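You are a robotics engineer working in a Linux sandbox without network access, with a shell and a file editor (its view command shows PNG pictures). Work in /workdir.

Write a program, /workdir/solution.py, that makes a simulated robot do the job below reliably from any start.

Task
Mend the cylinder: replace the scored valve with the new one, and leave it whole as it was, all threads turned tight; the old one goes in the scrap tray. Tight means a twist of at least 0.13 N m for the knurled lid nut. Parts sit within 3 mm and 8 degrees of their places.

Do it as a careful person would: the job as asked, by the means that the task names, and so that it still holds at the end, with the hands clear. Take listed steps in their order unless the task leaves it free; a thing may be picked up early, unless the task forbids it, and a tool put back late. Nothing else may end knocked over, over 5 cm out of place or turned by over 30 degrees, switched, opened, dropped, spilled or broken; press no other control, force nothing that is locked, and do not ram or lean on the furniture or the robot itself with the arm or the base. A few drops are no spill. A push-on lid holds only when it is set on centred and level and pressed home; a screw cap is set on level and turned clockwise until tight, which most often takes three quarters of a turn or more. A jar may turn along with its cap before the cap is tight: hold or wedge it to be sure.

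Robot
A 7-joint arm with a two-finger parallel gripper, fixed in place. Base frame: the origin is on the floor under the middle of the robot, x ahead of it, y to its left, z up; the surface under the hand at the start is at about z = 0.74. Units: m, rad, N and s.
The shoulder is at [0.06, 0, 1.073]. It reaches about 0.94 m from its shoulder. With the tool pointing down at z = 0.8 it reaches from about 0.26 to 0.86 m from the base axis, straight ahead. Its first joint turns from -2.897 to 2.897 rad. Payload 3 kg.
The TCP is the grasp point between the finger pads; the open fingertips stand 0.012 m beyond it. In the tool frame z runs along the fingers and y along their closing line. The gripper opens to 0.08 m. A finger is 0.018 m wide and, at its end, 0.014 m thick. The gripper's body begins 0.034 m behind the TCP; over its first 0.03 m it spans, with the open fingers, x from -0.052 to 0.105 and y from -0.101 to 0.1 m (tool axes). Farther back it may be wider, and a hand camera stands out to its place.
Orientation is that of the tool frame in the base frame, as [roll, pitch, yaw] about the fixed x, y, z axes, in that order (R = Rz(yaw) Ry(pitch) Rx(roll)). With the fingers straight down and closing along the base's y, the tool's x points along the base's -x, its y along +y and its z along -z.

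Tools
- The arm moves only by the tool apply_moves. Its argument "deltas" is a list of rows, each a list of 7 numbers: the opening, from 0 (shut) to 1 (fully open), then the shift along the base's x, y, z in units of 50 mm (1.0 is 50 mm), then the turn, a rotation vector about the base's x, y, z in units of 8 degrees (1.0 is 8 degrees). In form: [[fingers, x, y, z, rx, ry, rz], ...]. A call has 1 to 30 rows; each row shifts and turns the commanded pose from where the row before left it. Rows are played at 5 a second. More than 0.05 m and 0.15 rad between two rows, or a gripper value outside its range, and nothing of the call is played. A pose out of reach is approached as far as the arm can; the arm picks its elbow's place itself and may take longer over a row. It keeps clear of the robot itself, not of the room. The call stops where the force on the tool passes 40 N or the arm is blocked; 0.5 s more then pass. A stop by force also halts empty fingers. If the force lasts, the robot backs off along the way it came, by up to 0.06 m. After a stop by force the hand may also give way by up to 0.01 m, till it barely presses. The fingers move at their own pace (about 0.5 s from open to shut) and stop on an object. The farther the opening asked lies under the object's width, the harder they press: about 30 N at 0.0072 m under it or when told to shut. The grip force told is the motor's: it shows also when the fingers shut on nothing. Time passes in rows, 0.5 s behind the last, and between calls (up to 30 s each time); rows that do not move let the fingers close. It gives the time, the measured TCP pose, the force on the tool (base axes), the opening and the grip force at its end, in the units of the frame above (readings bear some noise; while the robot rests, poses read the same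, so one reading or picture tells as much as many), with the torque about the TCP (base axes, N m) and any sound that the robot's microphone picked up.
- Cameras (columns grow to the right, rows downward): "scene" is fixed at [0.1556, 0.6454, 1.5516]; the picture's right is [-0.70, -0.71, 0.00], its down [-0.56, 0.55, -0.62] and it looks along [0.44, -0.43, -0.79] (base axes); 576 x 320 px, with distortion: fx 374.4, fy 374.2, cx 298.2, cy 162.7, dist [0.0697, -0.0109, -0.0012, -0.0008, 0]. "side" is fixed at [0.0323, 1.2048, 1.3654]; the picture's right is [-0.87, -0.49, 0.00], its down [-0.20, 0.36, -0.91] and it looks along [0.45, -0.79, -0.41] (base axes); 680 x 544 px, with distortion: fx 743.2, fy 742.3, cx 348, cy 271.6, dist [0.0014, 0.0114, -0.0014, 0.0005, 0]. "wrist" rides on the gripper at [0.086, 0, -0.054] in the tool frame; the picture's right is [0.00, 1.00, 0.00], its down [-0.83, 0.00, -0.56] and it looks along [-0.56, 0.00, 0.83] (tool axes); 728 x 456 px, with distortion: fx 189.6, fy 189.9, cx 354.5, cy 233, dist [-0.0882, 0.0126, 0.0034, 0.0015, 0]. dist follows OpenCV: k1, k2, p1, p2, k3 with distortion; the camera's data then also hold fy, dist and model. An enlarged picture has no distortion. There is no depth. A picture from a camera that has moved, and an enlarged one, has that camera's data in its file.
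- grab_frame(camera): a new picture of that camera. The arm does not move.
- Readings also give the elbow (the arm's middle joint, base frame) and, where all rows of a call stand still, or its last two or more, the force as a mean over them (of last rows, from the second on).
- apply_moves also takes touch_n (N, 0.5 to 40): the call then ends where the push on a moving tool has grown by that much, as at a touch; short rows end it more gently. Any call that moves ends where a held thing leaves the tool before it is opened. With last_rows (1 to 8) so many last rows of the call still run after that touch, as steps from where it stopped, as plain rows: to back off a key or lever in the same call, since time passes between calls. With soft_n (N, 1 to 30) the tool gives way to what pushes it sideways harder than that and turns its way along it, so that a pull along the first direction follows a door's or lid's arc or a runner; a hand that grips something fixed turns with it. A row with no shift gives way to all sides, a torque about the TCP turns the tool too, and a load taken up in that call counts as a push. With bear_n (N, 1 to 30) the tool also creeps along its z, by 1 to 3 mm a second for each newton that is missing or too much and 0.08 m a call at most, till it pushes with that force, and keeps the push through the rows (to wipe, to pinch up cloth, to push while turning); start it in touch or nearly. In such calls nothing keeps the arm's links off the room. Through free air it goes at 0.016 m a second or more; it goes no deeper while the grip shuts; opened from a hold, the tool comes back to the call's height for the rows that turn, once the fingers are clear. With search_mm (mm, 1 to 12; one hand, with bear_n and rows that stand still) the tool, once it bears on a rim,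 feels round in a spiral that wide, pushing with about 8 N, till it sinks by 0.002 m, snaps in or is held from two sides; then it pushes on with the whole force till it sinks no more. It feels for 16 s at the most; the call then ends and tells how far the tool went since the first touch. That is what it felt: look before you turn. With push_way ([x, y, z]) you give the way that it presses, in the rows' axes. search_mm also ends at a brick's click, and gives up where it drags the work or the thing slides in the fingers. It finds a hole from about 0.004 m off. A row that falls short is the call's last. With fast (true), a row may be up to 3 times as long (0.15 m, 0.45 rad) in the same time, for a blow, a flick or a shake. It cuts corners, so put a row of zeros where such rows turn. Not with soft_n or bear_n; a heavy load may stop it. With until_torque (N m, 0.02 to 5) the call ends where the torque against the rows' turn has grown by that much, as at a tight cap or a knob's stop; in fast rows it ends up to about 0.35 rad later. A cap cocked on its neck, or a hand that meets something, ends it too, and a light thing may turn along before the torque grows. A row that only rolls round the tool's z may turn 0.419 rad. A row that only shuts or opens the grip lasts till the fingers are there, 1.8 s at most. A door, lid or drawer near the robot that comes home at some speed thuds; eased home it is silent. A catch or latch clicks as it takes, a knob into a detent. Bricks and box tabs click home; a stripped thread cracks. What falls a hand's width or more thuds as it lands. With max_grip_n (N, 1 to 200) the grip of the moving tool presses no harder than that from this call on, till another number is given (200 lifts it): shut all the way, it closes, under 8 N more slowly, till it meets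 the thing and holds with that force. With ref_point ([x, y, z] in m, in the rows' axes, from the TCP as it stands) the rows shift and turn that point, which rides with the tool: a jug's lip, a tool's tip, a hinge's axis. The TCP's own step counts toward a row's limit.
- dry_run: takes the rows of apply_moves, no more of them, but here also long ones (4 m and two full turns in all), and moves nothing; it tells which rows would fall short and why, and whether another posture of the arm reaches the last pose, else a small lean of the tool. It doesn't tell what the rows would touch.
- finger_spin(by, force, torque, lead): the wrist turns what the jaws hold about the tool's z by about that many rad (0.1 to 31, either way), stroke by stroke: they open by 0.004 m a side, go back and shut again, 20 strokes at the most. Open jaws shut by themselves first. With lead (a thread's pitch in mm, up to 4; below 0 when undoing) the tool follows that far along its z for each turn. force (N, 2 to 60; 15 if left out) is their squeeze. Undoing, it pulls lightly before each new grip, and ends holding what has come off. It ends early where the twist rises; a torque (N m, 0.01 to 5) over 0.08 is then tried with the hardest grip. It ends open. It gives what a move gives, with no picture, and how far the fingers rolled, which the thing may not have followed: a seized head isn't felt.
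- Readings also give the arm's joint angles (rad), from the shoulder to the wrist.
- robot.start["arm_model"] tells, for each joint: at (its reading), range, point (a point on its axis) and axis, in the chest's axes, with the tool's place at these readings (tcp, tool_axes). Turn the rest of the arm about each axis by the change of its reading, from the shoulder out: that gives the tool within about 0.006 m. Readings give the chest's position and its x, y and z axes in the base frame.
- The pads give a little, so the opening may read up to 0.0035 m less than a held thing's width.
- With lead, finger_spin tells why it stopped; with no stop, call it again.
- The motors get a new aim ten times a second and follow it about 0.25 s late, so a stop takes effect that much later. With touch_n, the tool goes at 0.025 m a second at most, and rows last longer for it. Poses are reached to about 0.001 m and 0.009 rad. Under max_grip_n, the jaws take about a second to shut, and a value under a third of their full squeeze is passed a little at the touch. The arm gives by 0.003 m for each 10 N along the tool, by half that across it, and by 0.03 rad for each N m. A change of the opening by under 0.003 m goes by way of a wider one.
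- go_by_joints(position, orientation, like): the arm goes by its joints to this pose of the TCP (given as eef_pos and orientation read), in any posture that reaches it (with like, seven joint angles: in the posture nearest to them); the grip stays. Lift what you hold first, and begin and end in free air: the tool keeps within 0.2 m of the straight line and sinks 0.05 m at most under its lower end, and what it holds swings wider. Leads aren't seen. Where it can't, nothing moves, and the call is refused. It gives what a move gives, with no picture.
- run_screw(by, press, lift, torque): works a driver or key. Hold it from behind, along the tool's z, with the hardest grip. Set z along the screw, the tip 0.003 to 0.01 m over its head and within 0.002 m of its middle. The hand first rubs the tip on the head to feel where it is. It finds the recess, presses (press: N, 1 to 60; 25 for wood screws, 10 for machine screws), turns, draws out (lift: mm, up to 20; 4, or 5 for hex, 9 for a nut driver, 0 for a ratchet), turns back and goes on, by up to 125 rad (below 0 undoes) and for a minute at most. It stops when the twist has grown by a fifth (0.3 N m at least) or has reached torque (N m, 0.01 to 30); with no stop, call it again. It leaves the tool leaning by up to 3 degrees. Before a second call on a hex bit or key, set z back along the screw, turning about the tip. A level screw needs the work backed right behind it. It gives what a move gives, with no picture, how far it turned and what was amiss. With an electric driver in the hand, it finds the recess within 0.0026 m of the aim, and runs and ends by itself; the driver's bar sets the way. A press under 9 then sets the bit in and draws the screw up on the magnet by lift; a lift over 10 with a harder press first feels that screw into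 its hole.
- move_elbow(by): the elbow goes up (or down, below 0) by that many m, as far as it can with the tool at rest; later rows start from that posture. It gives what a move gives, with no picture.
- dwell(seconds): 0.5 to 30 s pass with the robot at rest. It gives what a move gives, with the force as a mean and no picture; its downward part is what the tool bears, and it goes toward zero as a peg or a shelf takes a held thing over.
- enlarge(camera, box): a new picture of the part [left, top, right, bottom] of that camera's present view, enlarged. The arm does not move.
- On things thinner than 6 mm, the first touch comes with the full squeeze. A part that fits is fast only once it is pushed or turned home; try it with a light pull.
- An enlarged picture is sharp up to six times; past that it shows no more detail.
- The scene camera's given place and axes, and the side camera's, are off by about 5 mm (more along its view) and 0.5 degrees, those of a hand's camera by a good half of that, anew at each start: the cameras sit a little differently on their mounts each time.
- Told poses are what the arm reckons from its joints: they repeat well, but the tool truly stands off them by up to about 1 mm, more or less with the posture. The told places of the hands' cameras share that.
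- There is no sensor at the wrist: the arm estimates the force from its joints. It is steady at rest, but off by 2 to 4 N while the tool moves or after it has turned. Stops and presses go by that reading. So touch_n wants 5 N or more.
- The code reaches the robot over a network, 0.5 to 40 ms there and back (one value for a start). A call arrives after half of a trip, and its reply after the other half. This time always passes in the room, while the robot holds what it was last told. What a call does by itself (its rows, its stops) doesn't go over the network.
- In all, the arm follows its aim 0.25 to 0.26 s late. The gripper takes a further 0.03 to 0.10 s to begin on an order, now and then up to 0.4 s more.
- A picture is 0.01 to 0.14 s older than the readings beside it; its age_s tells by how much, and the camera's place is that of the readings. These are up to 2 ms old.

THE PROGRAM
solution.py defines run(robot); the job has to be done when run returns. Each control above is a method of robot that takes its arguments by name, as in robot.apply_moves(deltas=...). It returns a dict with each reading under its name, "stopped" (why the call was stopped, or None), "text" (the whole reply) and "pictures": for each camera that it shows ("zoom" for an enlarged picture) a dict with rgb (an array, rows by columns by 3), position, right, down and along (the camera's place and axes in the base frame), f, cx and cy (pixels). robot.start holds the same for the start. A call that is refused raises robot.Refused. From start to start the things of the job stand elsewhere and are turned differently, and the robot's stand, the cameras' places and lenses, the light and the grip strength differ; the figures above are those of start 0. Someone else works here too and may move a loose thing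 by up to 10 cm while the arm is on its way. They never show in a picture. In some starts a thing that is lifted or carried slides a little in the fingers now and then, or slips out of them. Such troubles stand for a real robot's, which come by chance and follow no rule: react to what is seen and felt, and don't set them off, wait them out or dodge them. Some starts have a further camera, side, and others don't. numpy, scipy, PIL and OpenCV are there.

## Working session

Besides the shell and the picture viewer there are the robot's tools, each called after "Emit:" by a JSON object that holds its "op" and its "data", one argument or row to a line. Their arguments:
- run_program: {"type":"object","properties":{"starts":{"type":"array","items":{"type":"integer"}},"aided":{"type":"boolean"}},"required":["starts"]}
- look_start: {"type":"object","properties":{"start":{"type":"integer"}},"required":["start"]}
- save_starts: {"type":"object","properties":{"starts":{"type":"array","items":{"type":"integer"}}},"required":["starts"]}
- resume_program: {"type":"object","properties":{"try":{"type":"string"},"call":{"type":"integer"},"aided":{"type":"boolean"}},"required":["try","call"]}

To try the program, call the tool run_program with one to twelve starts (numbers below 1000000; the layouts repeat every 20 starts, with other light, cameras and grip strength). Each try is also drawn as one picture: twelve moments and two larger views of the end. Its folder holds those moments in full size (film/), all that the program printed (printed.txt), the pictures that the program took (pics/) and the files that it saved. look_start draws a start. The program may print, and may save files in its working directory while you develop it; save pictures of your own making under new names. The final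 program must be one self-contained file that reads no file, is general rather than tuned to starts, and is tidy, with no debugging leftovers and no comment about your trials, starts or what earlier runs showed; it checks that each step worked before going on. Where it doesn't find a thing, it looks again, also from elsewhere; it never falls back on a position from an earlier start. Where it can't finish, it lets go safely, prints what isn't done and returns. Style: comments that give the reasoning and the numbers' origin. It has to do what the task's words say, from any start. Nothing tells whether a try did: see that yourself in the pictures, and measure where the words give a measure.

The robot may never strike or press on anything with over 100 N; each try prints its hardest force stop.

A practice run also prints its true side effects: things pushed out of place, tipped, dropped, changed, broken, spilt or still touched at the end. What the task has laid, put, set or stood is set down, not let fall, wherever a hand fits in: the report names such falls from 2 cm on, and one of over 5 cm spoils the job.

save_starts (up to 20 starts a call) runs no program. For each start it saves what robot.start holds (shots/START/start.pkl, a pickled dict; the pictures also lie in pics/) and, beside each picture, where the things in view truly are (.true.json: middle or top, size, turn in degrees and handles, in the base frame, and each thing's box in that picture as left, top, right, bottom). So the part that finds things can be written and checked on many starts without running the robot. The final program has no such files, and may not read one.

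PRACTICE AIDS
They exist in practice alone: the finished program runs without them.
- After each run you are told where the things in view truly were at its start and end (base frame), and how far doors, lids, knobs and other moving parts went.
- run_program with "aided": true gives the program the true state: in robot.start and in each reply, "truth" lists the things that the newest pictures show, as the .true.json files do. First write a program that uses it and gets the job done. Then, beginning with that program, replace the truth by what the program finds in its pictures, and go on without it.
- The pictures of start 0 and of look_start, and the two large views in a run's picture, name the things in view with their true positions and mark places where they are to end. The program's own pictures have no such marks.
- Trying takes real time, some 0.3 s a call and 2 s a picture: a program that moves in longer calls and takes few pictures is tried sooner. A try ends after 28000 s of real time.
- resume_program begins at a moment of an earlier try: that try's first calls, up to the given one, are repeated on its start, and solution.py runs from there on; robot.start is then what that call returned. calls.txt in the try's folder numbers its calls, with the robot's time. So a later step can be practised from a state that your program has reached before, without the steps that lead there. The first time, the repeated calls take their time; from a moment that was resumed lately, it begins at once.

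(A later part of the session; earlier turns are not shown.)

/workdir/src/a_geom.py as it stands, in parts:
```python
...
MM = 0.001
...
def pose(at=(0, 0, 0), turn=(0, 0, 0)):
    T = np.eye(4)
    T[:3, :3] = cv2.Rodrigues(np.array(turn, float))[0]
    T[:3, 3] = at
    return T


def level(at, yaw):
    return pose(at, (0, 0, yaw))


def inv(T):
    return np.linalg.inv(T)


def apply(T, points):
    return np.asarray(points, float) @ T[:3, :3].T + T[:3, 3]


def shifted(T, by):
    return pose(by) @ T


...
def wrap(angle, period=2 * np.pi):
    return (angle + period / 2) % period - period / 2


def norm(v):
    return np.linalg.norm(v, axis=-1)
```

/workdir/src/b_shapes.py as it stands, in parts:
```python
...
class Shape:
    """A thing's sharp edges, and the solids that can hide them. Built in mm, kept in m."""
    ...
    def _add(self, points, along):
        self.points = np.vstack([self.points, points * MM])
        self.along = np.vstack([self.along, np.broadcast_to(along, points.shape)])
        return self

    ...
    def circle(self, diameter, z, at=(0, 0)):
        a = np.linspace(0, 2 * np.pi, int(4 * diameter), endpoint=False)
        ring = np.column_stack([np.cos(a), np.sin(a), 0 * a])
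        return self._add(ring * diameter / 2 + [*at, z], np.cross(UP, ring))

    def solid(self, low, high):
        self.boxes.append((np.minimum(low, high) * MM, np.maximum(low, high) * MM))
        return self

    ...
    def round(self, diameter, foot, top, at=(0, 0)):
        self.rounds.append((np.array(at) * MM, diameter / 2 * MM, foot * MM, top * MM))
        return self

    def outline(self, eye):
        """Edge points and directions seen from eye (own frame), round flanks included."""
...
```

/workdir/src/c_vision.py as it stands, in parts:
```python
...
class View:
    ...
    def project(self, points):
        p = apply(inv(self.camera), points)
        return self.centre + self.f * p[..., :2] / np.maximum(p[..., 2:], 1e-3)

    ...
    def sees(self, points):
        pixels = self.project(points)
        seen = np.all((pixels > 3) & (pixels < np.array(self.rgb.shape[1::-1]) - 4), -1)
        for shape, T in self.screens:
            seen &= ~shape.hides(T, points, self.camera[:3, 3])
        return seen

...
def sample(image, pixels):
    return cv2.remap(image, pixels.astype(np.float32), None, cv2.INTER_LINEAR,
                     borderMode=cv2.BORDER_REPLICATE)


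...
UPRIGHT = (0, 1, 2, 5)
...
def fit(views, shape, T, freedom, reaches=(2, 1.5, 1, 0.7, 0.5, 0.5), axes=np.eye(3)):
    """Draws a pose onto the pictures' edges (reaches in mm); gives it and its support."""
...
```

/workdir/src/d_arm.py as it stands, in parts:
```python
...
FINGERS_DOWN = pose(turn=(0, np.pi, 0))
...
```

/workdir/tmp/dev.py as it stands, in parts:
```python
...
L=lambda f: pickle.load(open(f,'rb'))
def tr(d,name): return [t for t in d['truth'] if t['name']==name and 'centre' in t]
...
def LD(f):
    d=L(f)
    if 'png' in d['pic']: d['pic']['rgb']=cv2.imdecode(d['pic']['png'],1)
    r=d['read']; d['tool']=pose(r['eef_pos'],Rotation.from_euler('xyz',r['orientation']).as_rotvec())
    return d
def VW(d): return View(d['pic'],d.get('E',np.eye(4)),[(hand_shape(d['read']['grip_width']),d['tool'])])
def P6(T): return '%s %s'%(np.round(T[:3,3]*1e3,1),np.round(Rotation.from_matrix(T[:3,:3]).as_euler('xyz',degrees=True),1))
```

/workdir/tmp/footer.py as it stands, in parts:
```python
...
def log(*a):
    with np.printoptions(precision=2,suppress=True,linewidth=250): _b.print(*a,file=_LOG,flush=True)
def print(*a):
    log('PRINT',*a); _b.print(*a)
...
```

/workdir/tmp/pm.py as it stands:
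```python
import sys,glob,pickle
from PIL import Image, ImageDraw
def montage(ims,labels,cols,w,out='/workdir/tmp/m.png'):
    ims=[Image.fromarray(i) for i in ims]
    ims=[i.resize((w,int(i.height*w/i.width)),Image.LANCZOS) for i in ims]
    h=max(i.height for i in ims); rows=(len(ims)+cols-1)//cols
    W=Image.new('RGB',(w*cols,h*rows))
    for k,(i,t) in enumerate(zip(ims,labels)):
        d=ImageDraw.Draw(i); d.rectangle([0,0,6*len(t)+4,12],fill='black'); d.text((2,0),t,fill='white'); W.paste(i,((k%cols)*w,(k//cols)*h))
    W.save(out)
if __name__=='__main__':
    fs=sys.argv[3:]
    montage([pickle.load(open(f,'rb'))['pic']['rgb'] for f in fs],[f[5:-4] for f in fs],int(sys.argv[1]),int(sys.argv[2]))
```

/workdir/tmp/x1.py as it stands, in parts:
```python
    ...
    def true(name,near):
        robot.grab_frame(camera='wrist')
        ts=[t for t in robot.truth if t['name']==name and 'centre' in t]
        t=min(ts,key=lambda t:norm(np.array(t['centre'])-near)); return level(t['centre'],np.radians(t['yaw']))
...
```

```bash
cd /workdir; ls shots/0 shots/0/pics; cat > tmp/t3.py <<'EOF'
exec(open('tmp/dev.py').read())
for s in range(20):
    ts={}
    for f in glob.glob('shots/%d/pics/*.true.json'%s):
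        j=json.load(open(f)); j=j if isinstance(j,list) else j.get('things',j.get('truth'))
        for t in j: ts[t['name']+('' if 'centre' in t else '*')]=t
    if s==0:
        for k,t in ts.items(): print(k,{a:b for a,b in t.items() if a not in('name','box')})
    l=ts['valve chest lid']; B=level(l['centre'],np.radians(l['yaw']+90))
    o='%2d b%4d cyl%s '%(s,l['yaw']+90,np.round(np.array(l['centre'][:2])*100).astype(int))
    for k,t in ts.items():
        if 'centre' in t and any(w in k for w in('new','leaflet','tray')):
            o+=' | %s %s %d'%(k[:9],np.round(apply(inv(B),t['centre'])[:2]*1e3).astype(int),np.degrees(wrap(np.radians(t['yaw']-l['yaw']),np.pi)))
    print(o)
EOF
python tmp/t3.py
```

```text
shots/0:
pics
start.pkl

shots/0/pics:
000_scene.json
000_scene.png
000_scene.true.json
000_side.json
000_side.png
000_side.true.json
000_wrist.json
000_wrist.png
000_wrist.true.json
new valve {'centre': [0.591, 0.543, 0.751], 'size': [0.024, 0.022, 0.015], 'yaw': -131.0, 'tilt': 0, 'foot_top_z': [0.744, 0.759]}
green valve chest {'centre': [0.605, 0.345, 0.811], 'size': [0.09, 0.054, 0.018], 'yaw': -90.0, 'tilt': 0, 'foot_top_z': [0.802, 0.82]}
valve chest lid {'centre': [0.605, 0.345, 0.824], 'size': [0.076, 0.054, 0.008], 'yaw': -90.0, 'tilt': 0, 'foot_top_z': [0.82, 0.828]}
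knurled lid nut {'centre': [0.59, 0.374, 0.834], 'size': [0.019, 0.019, 0.013], 'yaw': -90.0, 'tilt': 0, 'foot_top_z': [0.828, 0.841]}
scrap tray* {'top': [0.582, 0.105, 0.744], 'size': [0.122, 0.102], 'yaw': -99.0}
scrap tray {'centre': [0.582, 0.105, 0.746], 'size': [0.13, 0.11, 0.013], 'yaw': -99.0, 'tilt': 0, 'foot_top_z': [0.74, 0.753]}
 0 b   0 cyl[60 34]  | new valve [-14 198] -41 | scrap tra [ -23 -240] -9
 1 b   0 cyl[60 40]  | new valve [ 14 267] -54 | scrap tra [  39 -202] -1
 2 b   0 cyl[60 40]  | new valve [   9 -113] -77
 3 b   0 cyl[60 34]  | new valve [-62 209] 67
 4 b   0 cyl[70 34]  | new valve [-102   48] -40
 5 b   0 cyl[66 30]  | new valve [-131 -143] 19
 6 b -45 cyl[ 60 -26]  | new valve [148 -37] 6 | scrap tra [   7 -216] -21
 7 b   0 cyl[66 30]  | new valve [  6 264] 4
 8 b   0 cyl[70 34]  | new valve [-106   72] 77
 9 b   0 cyl[66 30]  | new valve [-65 213] -85 | scrap tra [ -14 -184] -13
10 b   0 cyl[60 40]  | new valve [  43 -132] -33
11 b   0 cyl[70 40]  | new valve [-11 182] -34
12 b   0 cyl[66 34]  | new valve [-157  101] -72 | scrap tra [  39 -181] 2
13 b   0 cyl[60 30]  | new valve [ 14 238] -24 | scrap tra [  10 -209] -20
14 b   0 cyl[70 30]  | new valve [-169  201] 88 | scrap tra [  18 -204] -20
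15 b   0 cyl[66 24]  | new valve [-50 216] -31
16 b   0 cyl[60 40]  | new valve [-94  98] 74
17 b   0 cyl[60 30]  | new valve [-36 201] -24 | shallow b [ 24 241] -11
18 b  45 cyl[29 64]  | new valve [-81 193] -26
19 b -45 cyl[ 71 -15]  | new valve [-103  -23] -13
```

```bash
cd /workdir; python -c "
exec(open('tmp/dev.py').read())
fs=sorted(glob.glob('runs/008_start*/v*_survey.pkl'))
montage([L(f)['pic']['rgb'] for f in fs],[f[5:] for f in fs],3,640)
"; ls runs/008_start6
```

```text
calls.txt
film
film.png
pics
printed.txt
solution.py
v001_scenecyl.pkl
v002_survey.pkl
v003_cal.pkl
v004_tile.pkl
v005_tile.pkl
v006_tile.pkl
v007_cal.pkl
v008_cal.pkl
v009_cal.pkl
v010_cal.pkl
v011_valve.pkl
v012_valvewide.pkl
v013_scrap.pkl
```

View /workdir/tmp/m.png

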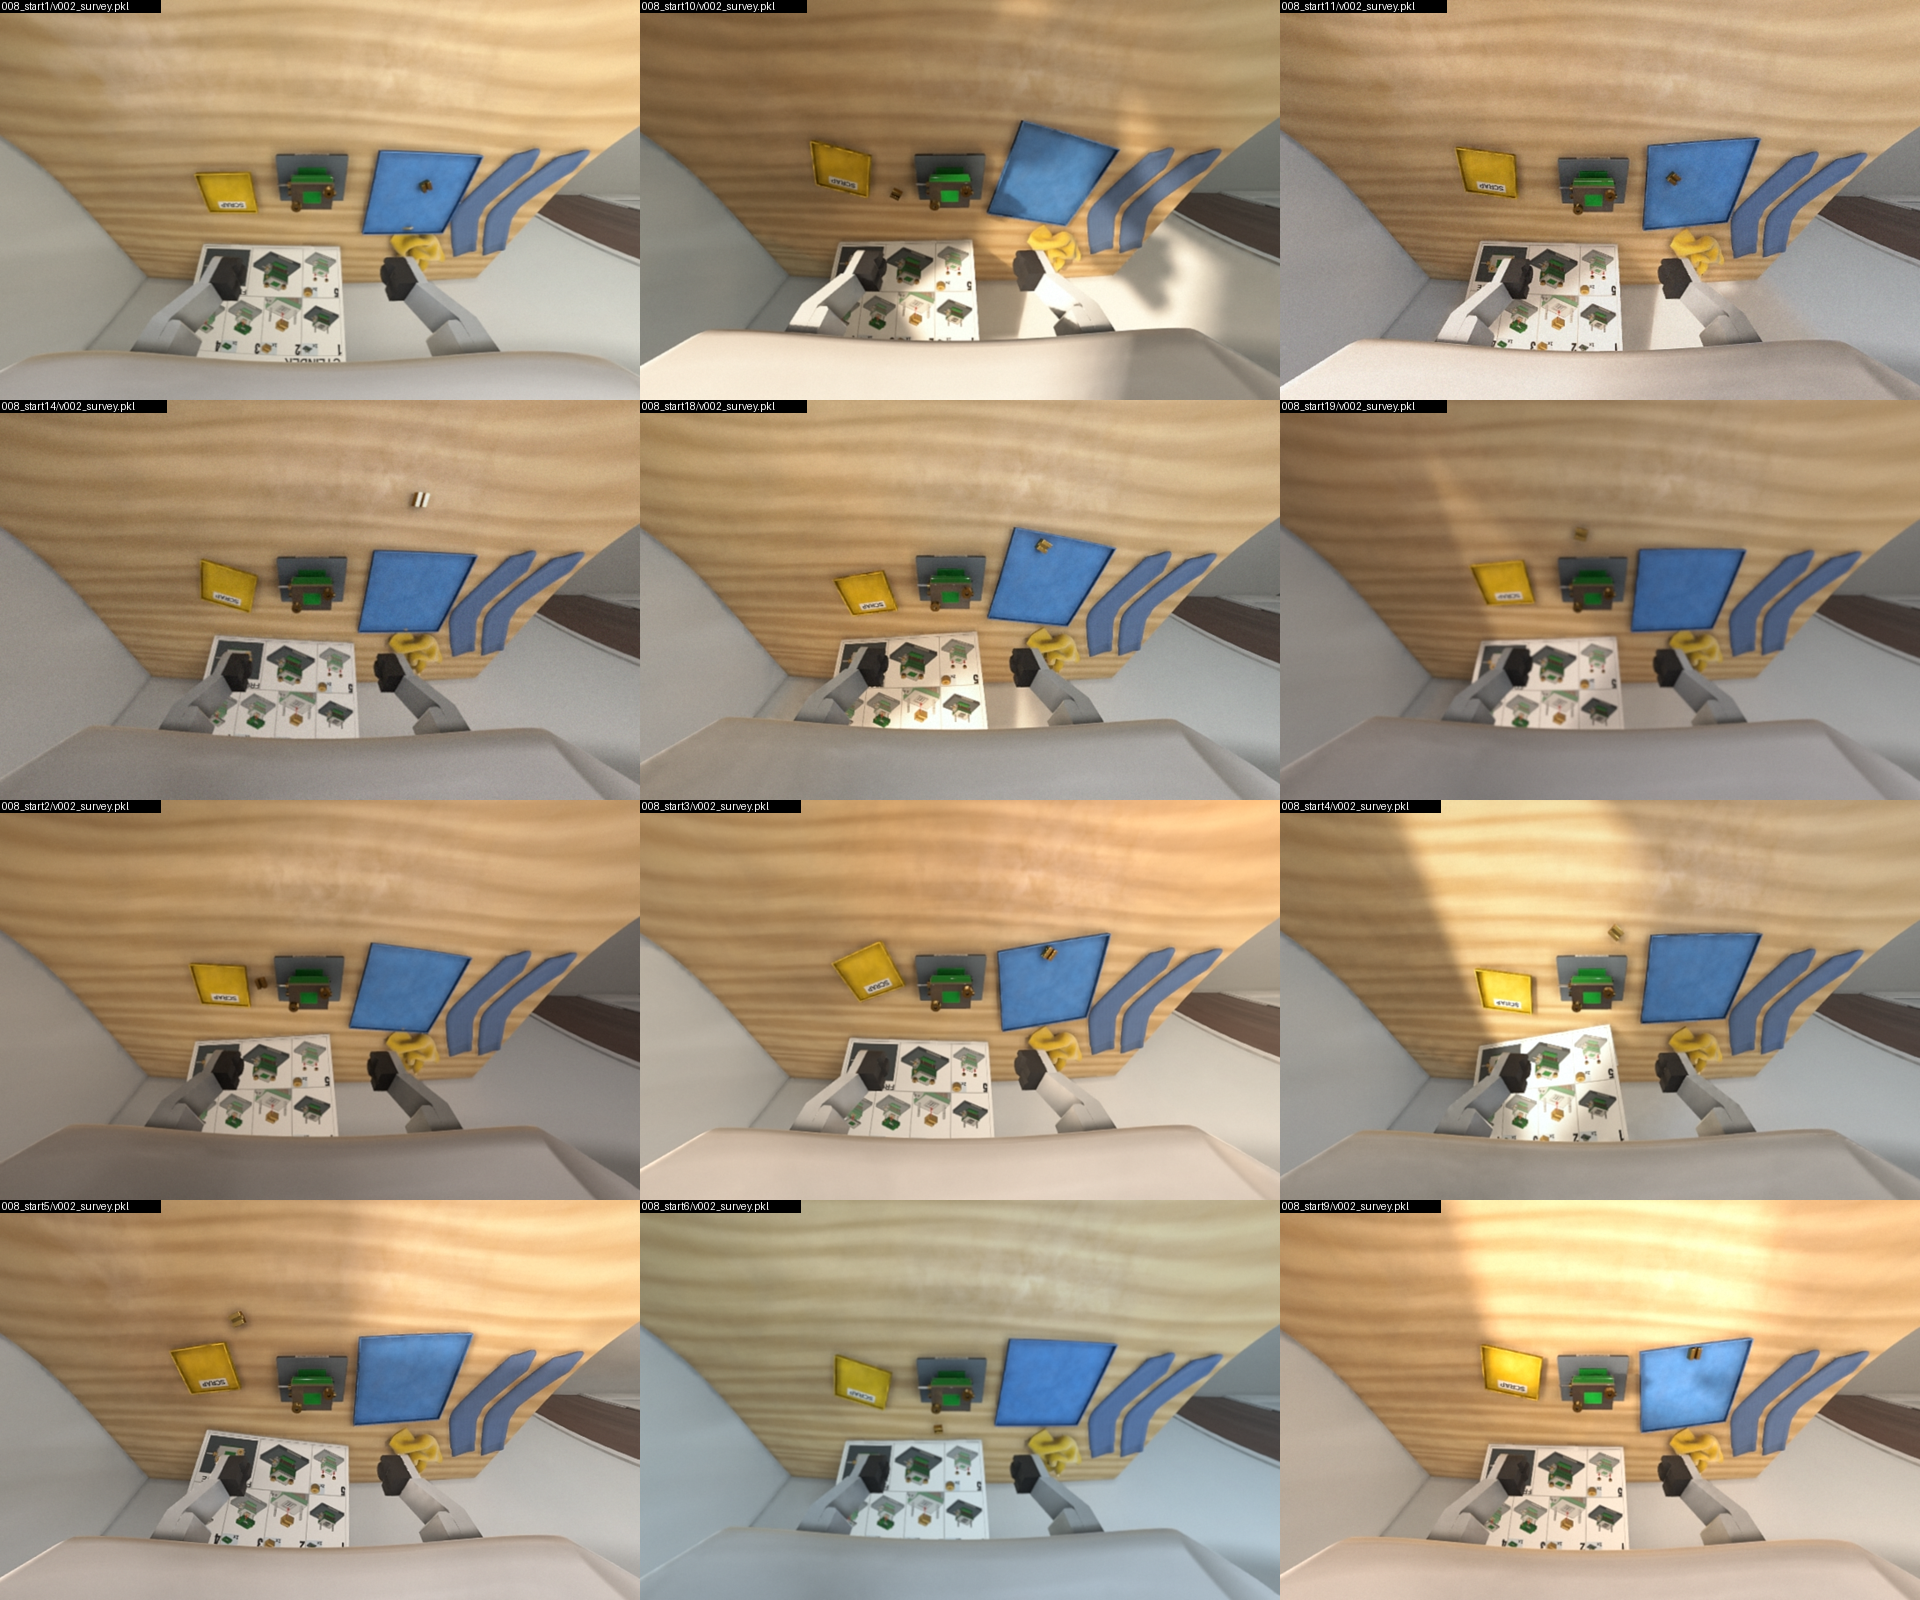

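```bash
cd /workdir; cat > tmp/t3.py <<'EOF'
exec(open('tmp/dev.py').read())
ims=[];lb=[]
for f in sorted(glob.glob('runs/008_start*/v*_survey.pkl')):
    d=LD(f); l=tr(d,'valve chest lid')[0]; B=level(l['centre'],np.radians(l['yaw']+90))
    o=f[9:16]
    for t in d['truth']:
        if 'centre' in t and ('leaf' in t['name'] or 'blue tray' in t['name'] or 'shallow' in t['name']):
            o+=' | %s %s %d %s'%(t['name'][-7:],np.round(apply(inv(B),t['centre'])[:2]*1e3).astype(int),np.degrees(wrap(np.radians(t['yaw']-l['yaw']),np.pi)),t['size'])
    print(o)
fs=sorted(glob.glob('runs/008_start6/v*.pkl'))
fs=[fs[i] for i in (2,3,4,5,6,7,8,9,10,11,12)]+['runs/009_start3/v069.pkl']
montage([LD(f)['pic']['rgb'] for f in fs],[f[5:] for f in fs],3,600)
EOF
python tmp/t3.py; sed -n '/^def run/,/^# =====/p' runs/008_start6/solution.py | head -50
```

```text
start1/ | ue tray [ 50 260] 0 [0.24, 0.23, 0.013]
start10 | ue tray [ 12 236] -11 [0.24, 0.23, 0.013]
start11 | ue tray [ 19 244] 6 [0.24, 0.23, 0.013]
start14 | ue tray [ 45 250] 0 [0.24, 0.23, 0.013] | leaflet [291 -91] -4 [0.42, 0.193, 0.265]
start18 | ue tray [ 13 232] -6 [0.24, 0.23, 0.013] | leaflet [ 282 -122] 5 [0.42, 0.193, 0.265]
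start19 | ue tray [ 39 223] 2 [0.24, 0.23, 0.013] | leaflet [ 291 -136] 3 [0.42, 0.193, 0.265]
start2/ | ue tray [ 40 239] -4 [0.24, 0.23, 0.013] | leaflet [ 288 -143] 4 [0.42, 0.193, 0.265]
start3/ | ue tray [ 27 239] 11 [0.24, 0.23, 0.013] | leaflet [ 298 -104] -2 [0.42, 0.193, 0.265]
start4/ | ue tray [  9 246] 4 [0.24, 0.23, 0.013] | leaflet [ 277 -135] 13 [0.42, 0.193, 0.265]
start5/ | ue tray [ 10 223] 4 [0.24, 0.23, 0.013] | leaflet [ 284 -112] -9 [0.42, 0.193, 0.265]
start6/ | ue tray [ 18 238] 0 [0.24, 0.23, 0.013] | leaflet [ 294 -117] 2 [0.42, 0.193, 0.265]
start9/ | ue tray [ 30 235] 10 [0.24, 0.23, 0.013]
def run(robot):
    a=A(robot); st=robot.start
    lid=T(st,'valve chest lid')[0]; C=np.array(lid['centre'])*[1,1,0]; b=np.radians(lid['yaw']+90)
    back=np.array([np.cos(b),np.sin(b),0]); left=np.array([-np.sin(b),np.cos(b),0])
    V=np.array(T(st,'new valve')[0]['centre'])
    a.keep('scenecyl',a.zoom('scene',C+Z(.8),0.1))
    a.go(C-0.08*back+Z(1.04),b,step=0.048)
    a.keep('survey',robot.grab_frame(camera='wrist'))
    a.wz('cal',C+Z(.828),0.06)
    for k in (-1,0,1): a.wz('tile',C+0.2*k*left-0.03*back+Z(.74),0.2)
    a.go(C+Z(.885),b,step=0.048)
    a.wz('cal',C+Z(.828),0.05)
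    for k in (1,2):
        a.roll(b+k*np.pi/2); a.wz('cal',C+Z(.828),0.05)
    a.go(C+Z(1.0),step=0.048); a.wz('cal',C+Z(.828),0.05)
    az=np.arctan2(V[1],V[0]-0.06); r=min(0.76,np.hypot(V[1],V[0]-0.06))
    a.roll(az)
    a.go([0.06+r*np.cos(az),r*np.sin(az),0.87],az,step=0.048)
    a.wz('valve',V,0.035); a.wz('valvewide',V,0.13)
    S=np.array(T(st,'scrap tray')[0]['top'])
    a.go(S*[1,1,0]+Z(.87),b,step=0.048)
    a.wz('scrap',S,0.1)
```

View /workdir/tmp/m.png

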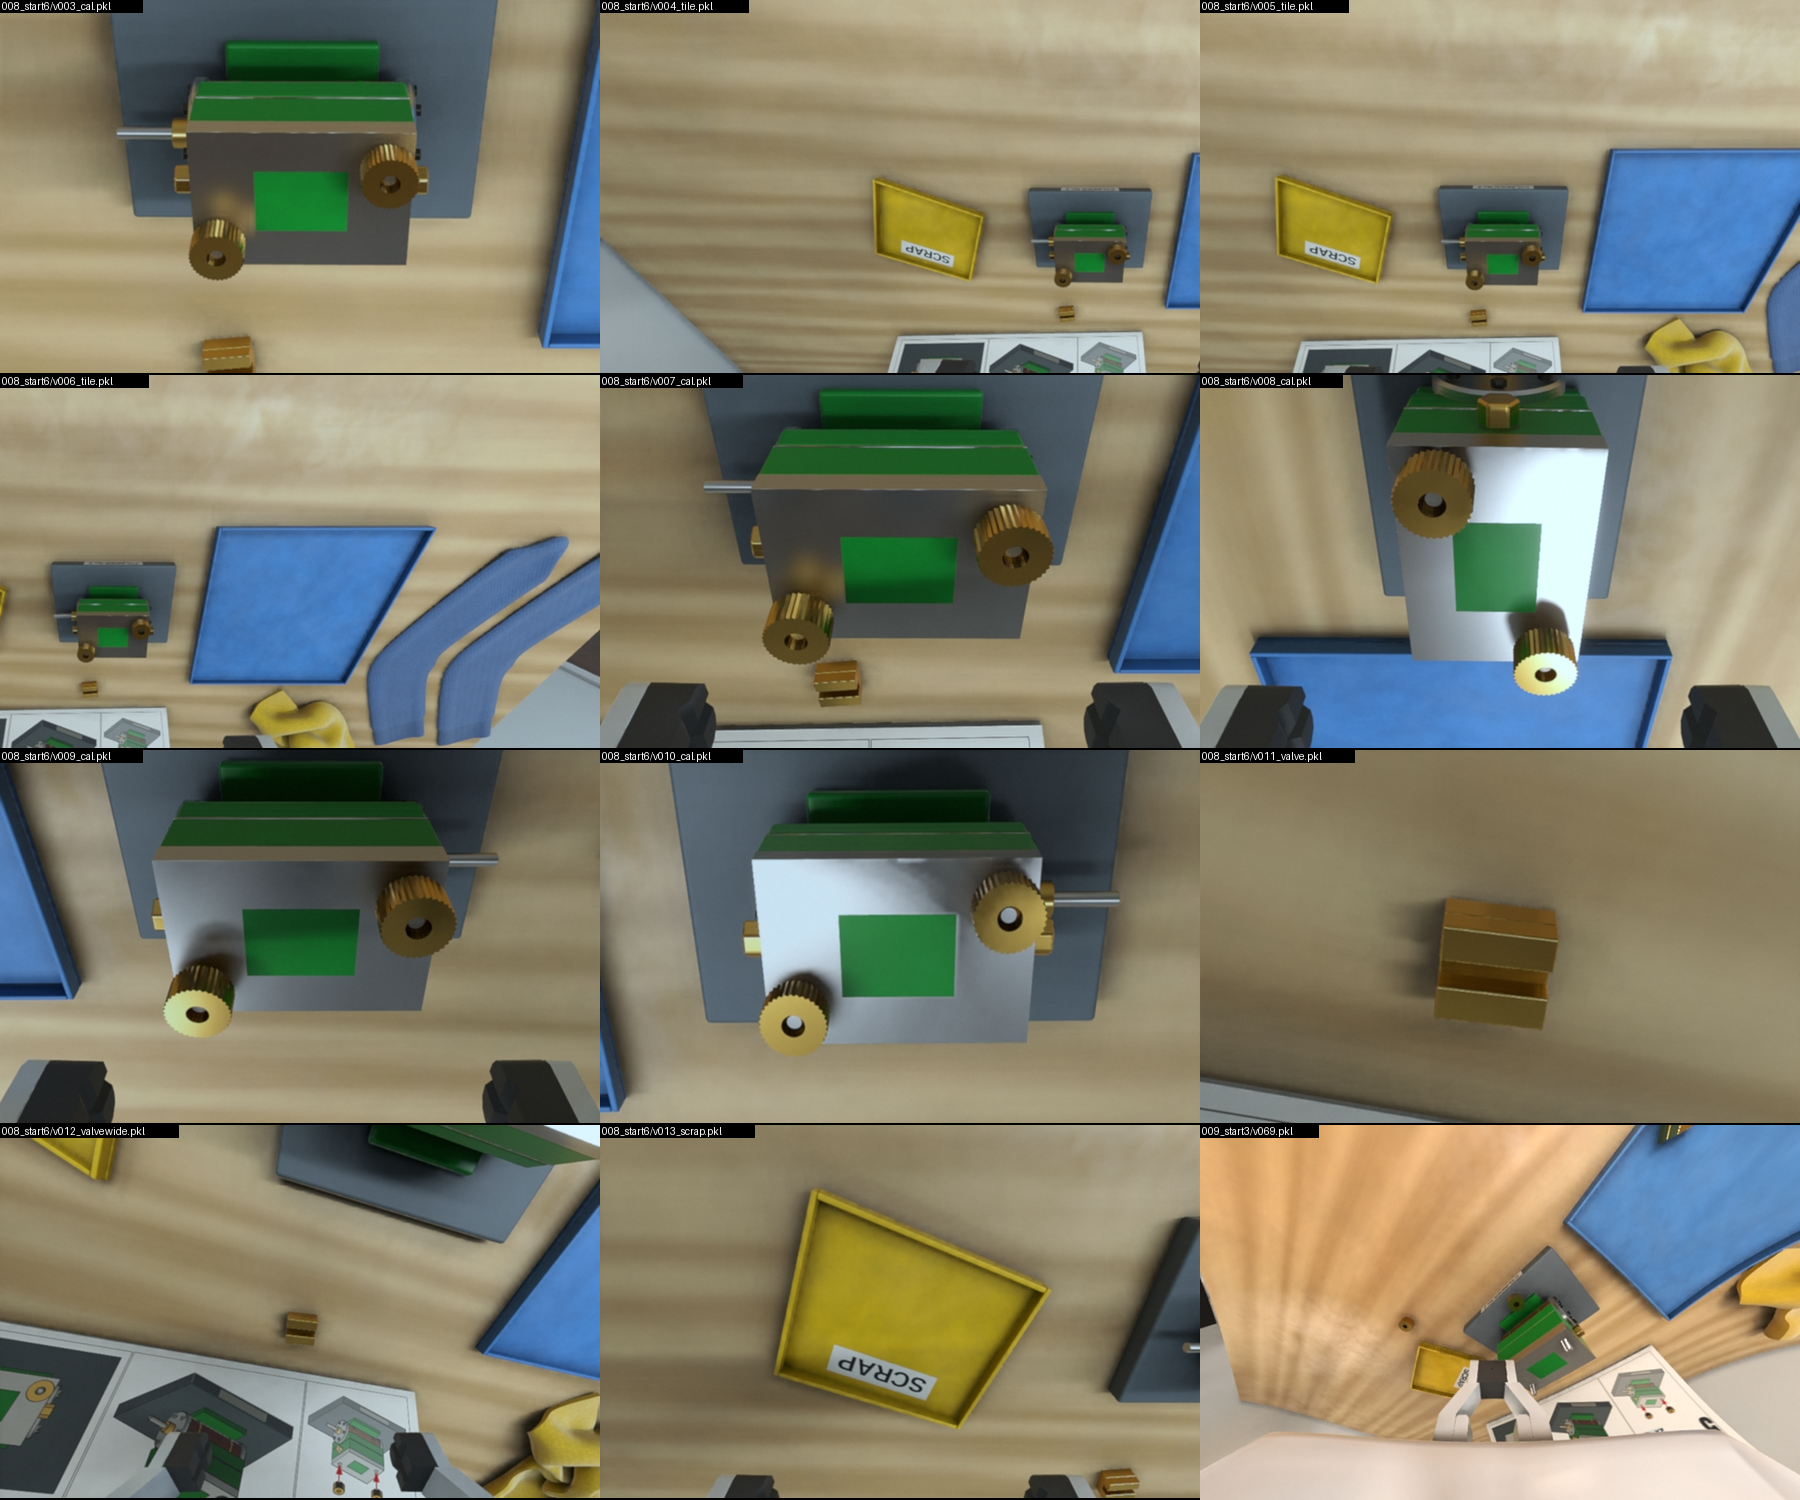

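```bash
cd /workdir; python - <<'EOF'
import re
s=open('src/b_shapes.py').read()
s=s.replace('''    def solid(self''','''    def knurl(self, root, crest, teeth, z):
        a = np.arange(2 * teeth + 1) * np.pi / teeth
        r = np.resize([crest / 2, root / 2], len(a))
        corners = np.column_stack([r * np.cos(a), r * np.sin(a), z + 0 * a])
        flanks = np.diff(corners, axis=0)
        return self._add(corners[:-1] + flanks / 2, flanks / norm(flanks)[:, None])

    def solid(self''')
open('src/b_shapes.py','w').write(s)
EOF
cat > tmp/t3.py <<'EOF'
exec(open('tmp/dev.py').read())
def nut(root,crest,bore=6.6,foot=True):
    s=Shape((19,19,13),symmetry=np.pi/18).round(root,-6.5,6.5).knurl(root,crest,36,6.5).circle(bore,6.5)
    if foot: s.circle((root+crest)/2+.1,-6.5)
    return s
d=LD('runs/009_start0/v317.pkl'); v=VW(d)
for root,crest in ((17.8,19),(18,19),(18.1,19.2),(18.2,19),(18,19.2)):
    sh=nut(root,crest,foot=False)
    print(root,crest,[ (P6(T),round(s,2)) for T,s in [max([fit([v],sh,level([.4838,.2218,.7465],y),UPRIGHT,(.6,.5,.4,.3,.3,.3)) for y in np.radians([0,3.3,6.7])],key=lambda x:x[1])]])
c=np.array([.4838,.2218,.753]); a=np.linspace(0,2*np.pi,720,endpoint=False); r=np.arange(2.5,4,.02)*MM
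P=c+np.stack([np.cos(a)[:,None]*r,np.sin(a)[:,None]*r,0*a[:,None]*r],-1)
im=sample(v.rgb.astype(np.float32),v.project(P))[...,1]
for I in (im,np.log(im+20)):
    g=ndimage.gaussian_filter1d(I,5,1,order=1); print(2*(r[g.argmax(1)]*1e3).mean())
sh=nut(18,19)
ims=[]
for n in (29,32,329,340):
    d=LD('runs/009_start0/v%03d.pkl'%n); v=VW(d); t=min(tr(d,'knurled lid nut'),key=lambda t:norm(t['centre']-d['tool'][:3,3]))
    res=[fit([v],sh,d['tool']@pose((0,0,.007))@FINGERS_DOWN@level((0,0,0),y),(0,1,2,4,5),(1.5,1,.6,.5,.4,.3,.3,.3),axes=d['tool'][:3,:3]) for y in np.radians([0,3.3,6.7])]
    for T,s in res: print(n,P6(inv(d['tool'])@T@FINGERS_DOWN),round(s,2))
    print(' true',apply(inv(d['tool']),t['centre'])*1e3)
    T=max(res,key=lambda x:x[1])[0]; c=v.project(T[:3,3]).astype(int)
    big=cv2.resize(v.rgb,None,fx=3,fy=3,interpolation=cv2.INTER_CUBIC)
    p,_=sh.outline(apply(inv(T),v.camera[:3,3])); p=apply(T,p)
    for u,w in v.project(p[v.sees(p)]): cv2.circle(big,(int(u*3+1),int(w*3+1)),2,(255,0,255),-1)
    ims.append(big[3*c[1]-400:3*c[1]+400,3*c[0]-400:3*c[0]+400])
montage(ims,['']*4,2,800)
EOF
python tmp/t3.py
```

```text
17.8 19 [('[483.8 220.8 747.5] [ 0.   0.  -0.6]', np.float64(0.9))]
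18 19 [('[483.8 221.3 747.1] [ 0.   0.  -0.6]', np.float64(0.9))]
18.1 19.2 [('[483.8 221.9 746.4] [ 0.   0.  -0.6]', np.float64(0.9))]
18.2 19 [('[483.8 221.7 746.6] [ 0.   0.  -0.6]', np.float64(0.93))]
18 19.2 [('[483.8 221.7 746.6] [0.  0.  9.4]', np.float64(0.9))]
6.637000000000001
6.557500000000002
29 [-0.9 -0.1  6.3] [-0.  -0.4  0.8] 0.75
29 [-0.9 -0.1  6.3] [-0.1 -0.4  0.8] 0.75
29 [-0.9 -0.1  6.3] [ 0.1 -0.4 -9.1] 0.75
 true [-0.87 -0.    6.9 ]
32 [-0.4  0.6  6.8] [-0.  -0.2  0.8] 0.75
32 [-0.4  0.6  6.8] [ 0.1 -0.2 -9.2] 0.75
32 [-0.4  0.6  6.8] [ 0.1 -0.2 -9.2] 0.75
 true [-0.78 -0.4   7.63]
329 [1.1 0.8 5.8] [ 0.1  0.5 -8.9] 0.74
329 [1.2 0.8 5.8] [-0.   0.6 -8.9] 0.73
329 [1.2 0.8 5.8] [ 0.   0.5 -8.9] 0.74
 true [ 0.71 -0.38  6.  ]
340 [1.1 0.7 6. ] [-0.   0.5  1. ] 0.76
340 [0.9 0.7 6.1] [ 0.   0.4 -9. ] 0.76
340 [1.  0.7 6.1] [ 0.   0.4 -9. ] 0.76
 true [ 0.31 -0.06  7.05]
```

View /workdir/tmp/m.png

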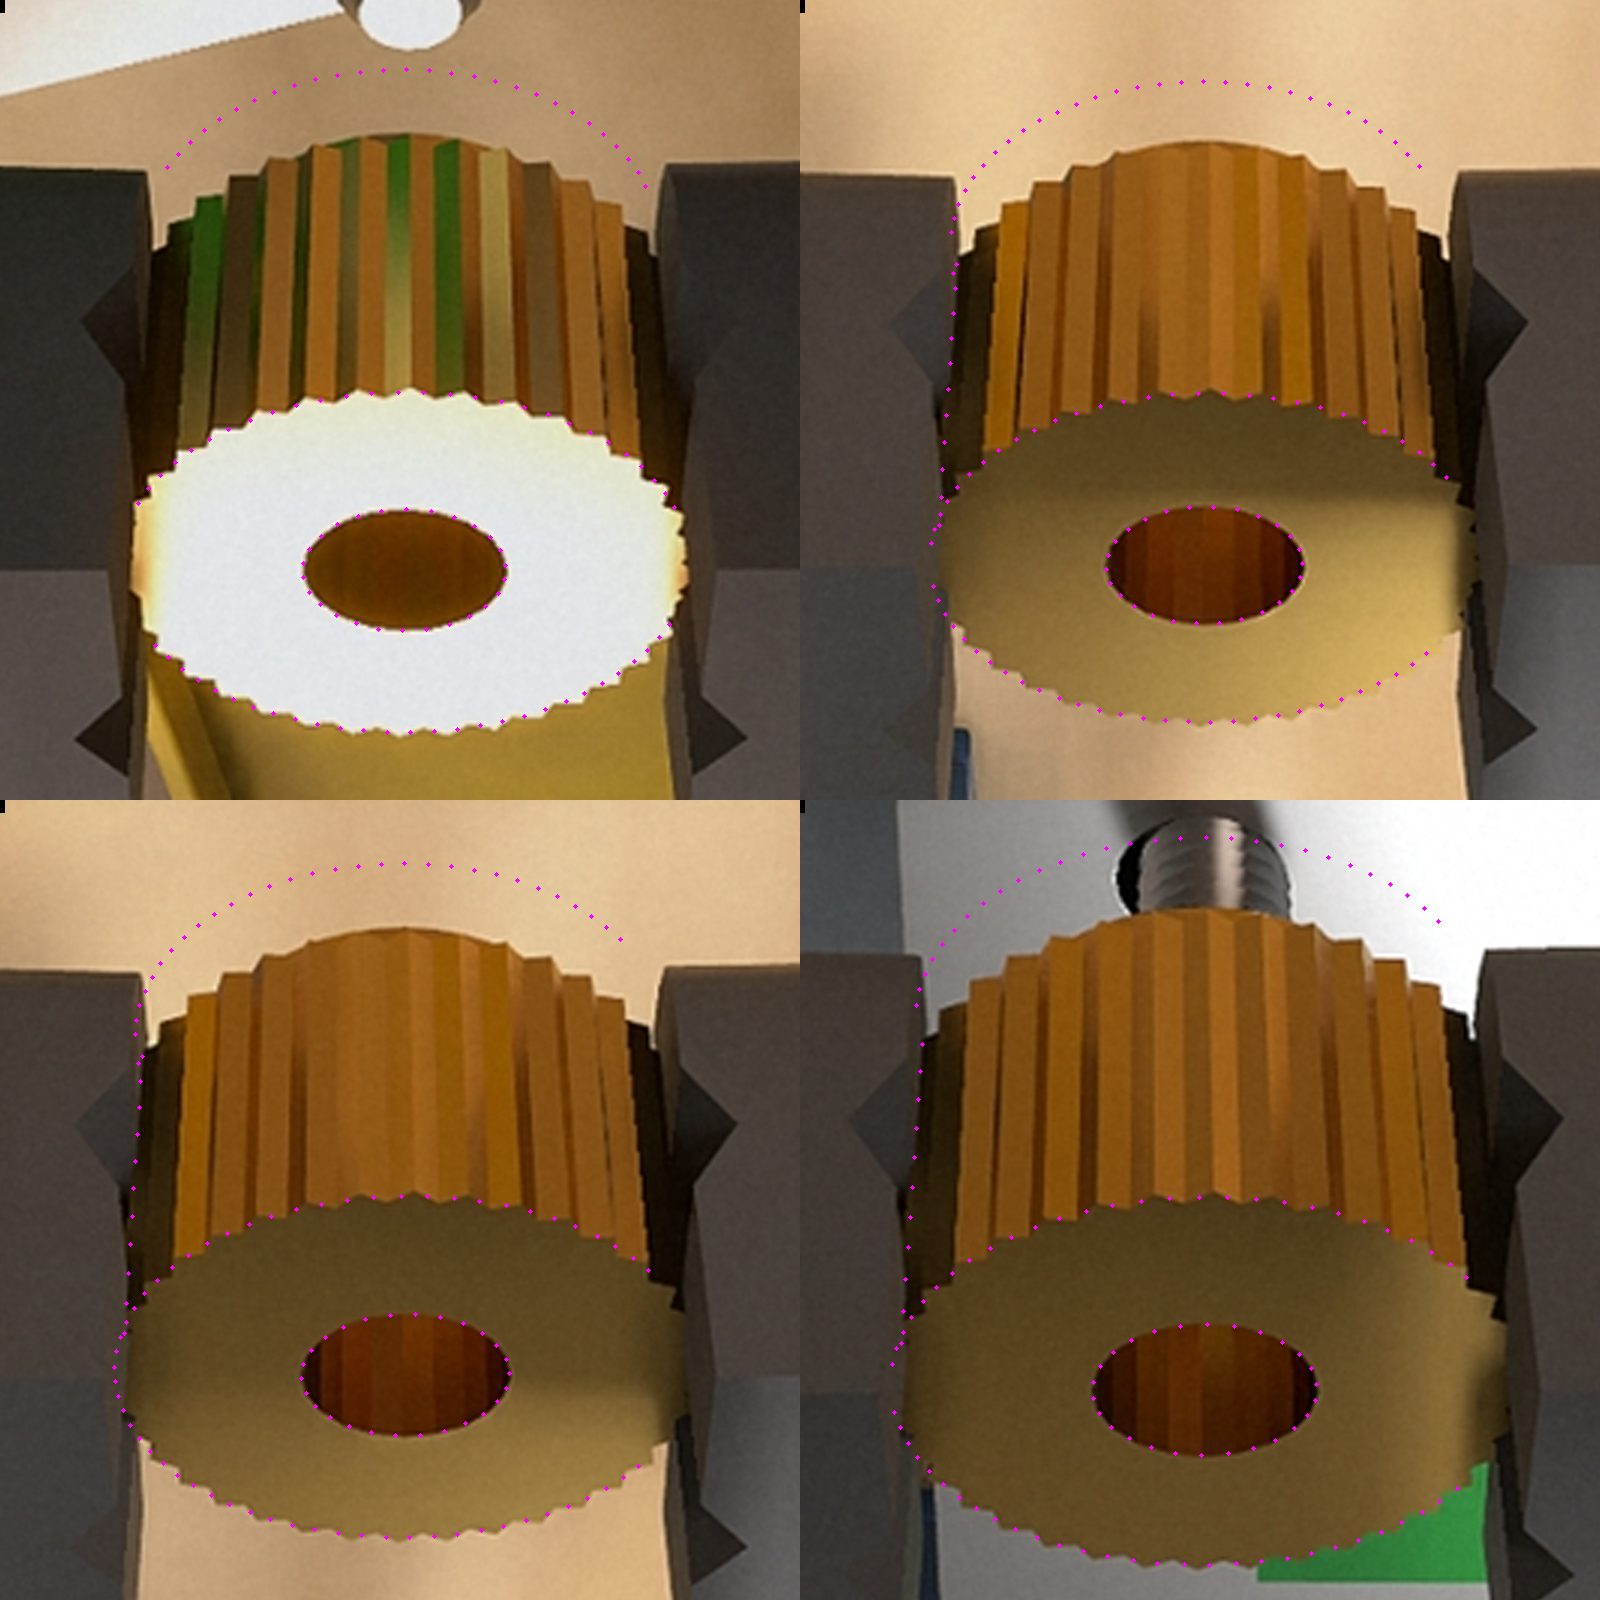

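```bash
cd /workdir; cat > tmp/t3.py <<'EOF'
exec(open('tmp/dev.py').read())
A=Shape((19,19,13),symmetry=np.pi/18).round(18.2,-3.9,6.5).knurl(18.2,19,36,6.5).circle(6.6,6.5)
def sm(D,f): return Shape((19,19,13)).round(D,f,6.5).circle(D,6.5).circle(6.6,6.5).circle(D,f)
def th(f): return Shape((19,19,13)).round(18.2,f,6.5).knurl(18.2,19,36,6.5).circle(6.6,6.5).knurl(18.2,19,36,f)
ms=[sm(18.6,-3.9),sm(18.6,-4.1),Shape((19,19,13)).round(18.6,-3.9,6.5).circle(18.6,6.5).circle(6.6,6.5),th(-3.9),th(-3.6)]
out=[]
for f in sorted(glob.glob('runs/009_start*/v*.pkl')):
    d=L(f)
    if 'inhand' not in d['tag'] or abs(d['read']['grip_width']-.0178)>.001: continue
    d=LD(f); v=VW(d); t=min(tr(d,'knurled lid nut'),key=lambda t:norm(t['centre']-d['tool'][:3,3])); G=d['tool']
    R=(2,1.5,1,.6,.5,.4,.3,.3,.3)
    T,s=max([fit([v],A,G@pose((0,0,z))@FINGERS_DOWN,(0,1,2,4,5),R,axes=G[:3,:3]) for z in (.006,.009)],key=lambda x:x[1])
    vec=lambda T: np.r_[(inv(G)@T)[:3,3]*1e3,np.degrees((inv(G)@T)[0,2])]
    row=[np.r_[vec(T)-np.r_[apply(inv(G),t['centre'])*1e3,0],s]]
    for k,m in enumerate(ms):
        S,s=fit([v],m,shifted(T,[.0005,0,.0007]),(0,1,2,4) if k<3 else (0,1,2,4,5),R if k>2 else (2,1.5,1,.7,.5,.5),axes=G[:3,:3]); row.append(np.r_[vec(S)-vec(T),s])
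    out.append(row)
out=np.array(out); print(len(out)); print(out.mean(0)); print(out.std(0)); print(out.min(0)[:,-1])
EOF
python tmp/t3.py
```

```text
67
[[ 0.02  0.09 -0.06 -0.12  0.96]
 [-1.07 -0.    0.69  0.33  0.84]
 [-1.8  -0.01  1.15  0.76  0.82]
 [-1.01 -0.    0.65  0.26  0.86]
 [-1.01 -0.01  0.63  0.56  0.96]
 [-0.05  0.    0.03  0.05  0.96]]
[[0.99 0.62 0.58 0.43 0.02]
 [0.22 0.03 0.14 0.23 0.02]
 [0.25 0.03 0.16 0.25 0.03]
 [0.48 0.02 0.3  0.3  0.03]
 [0.2  0.02 0.13 0.11 0.02]
 [0.15 0.01 0.1  0.08 0.02]]
[0.88 0.8  0.77 0.75 0.88 0.9 ]
```

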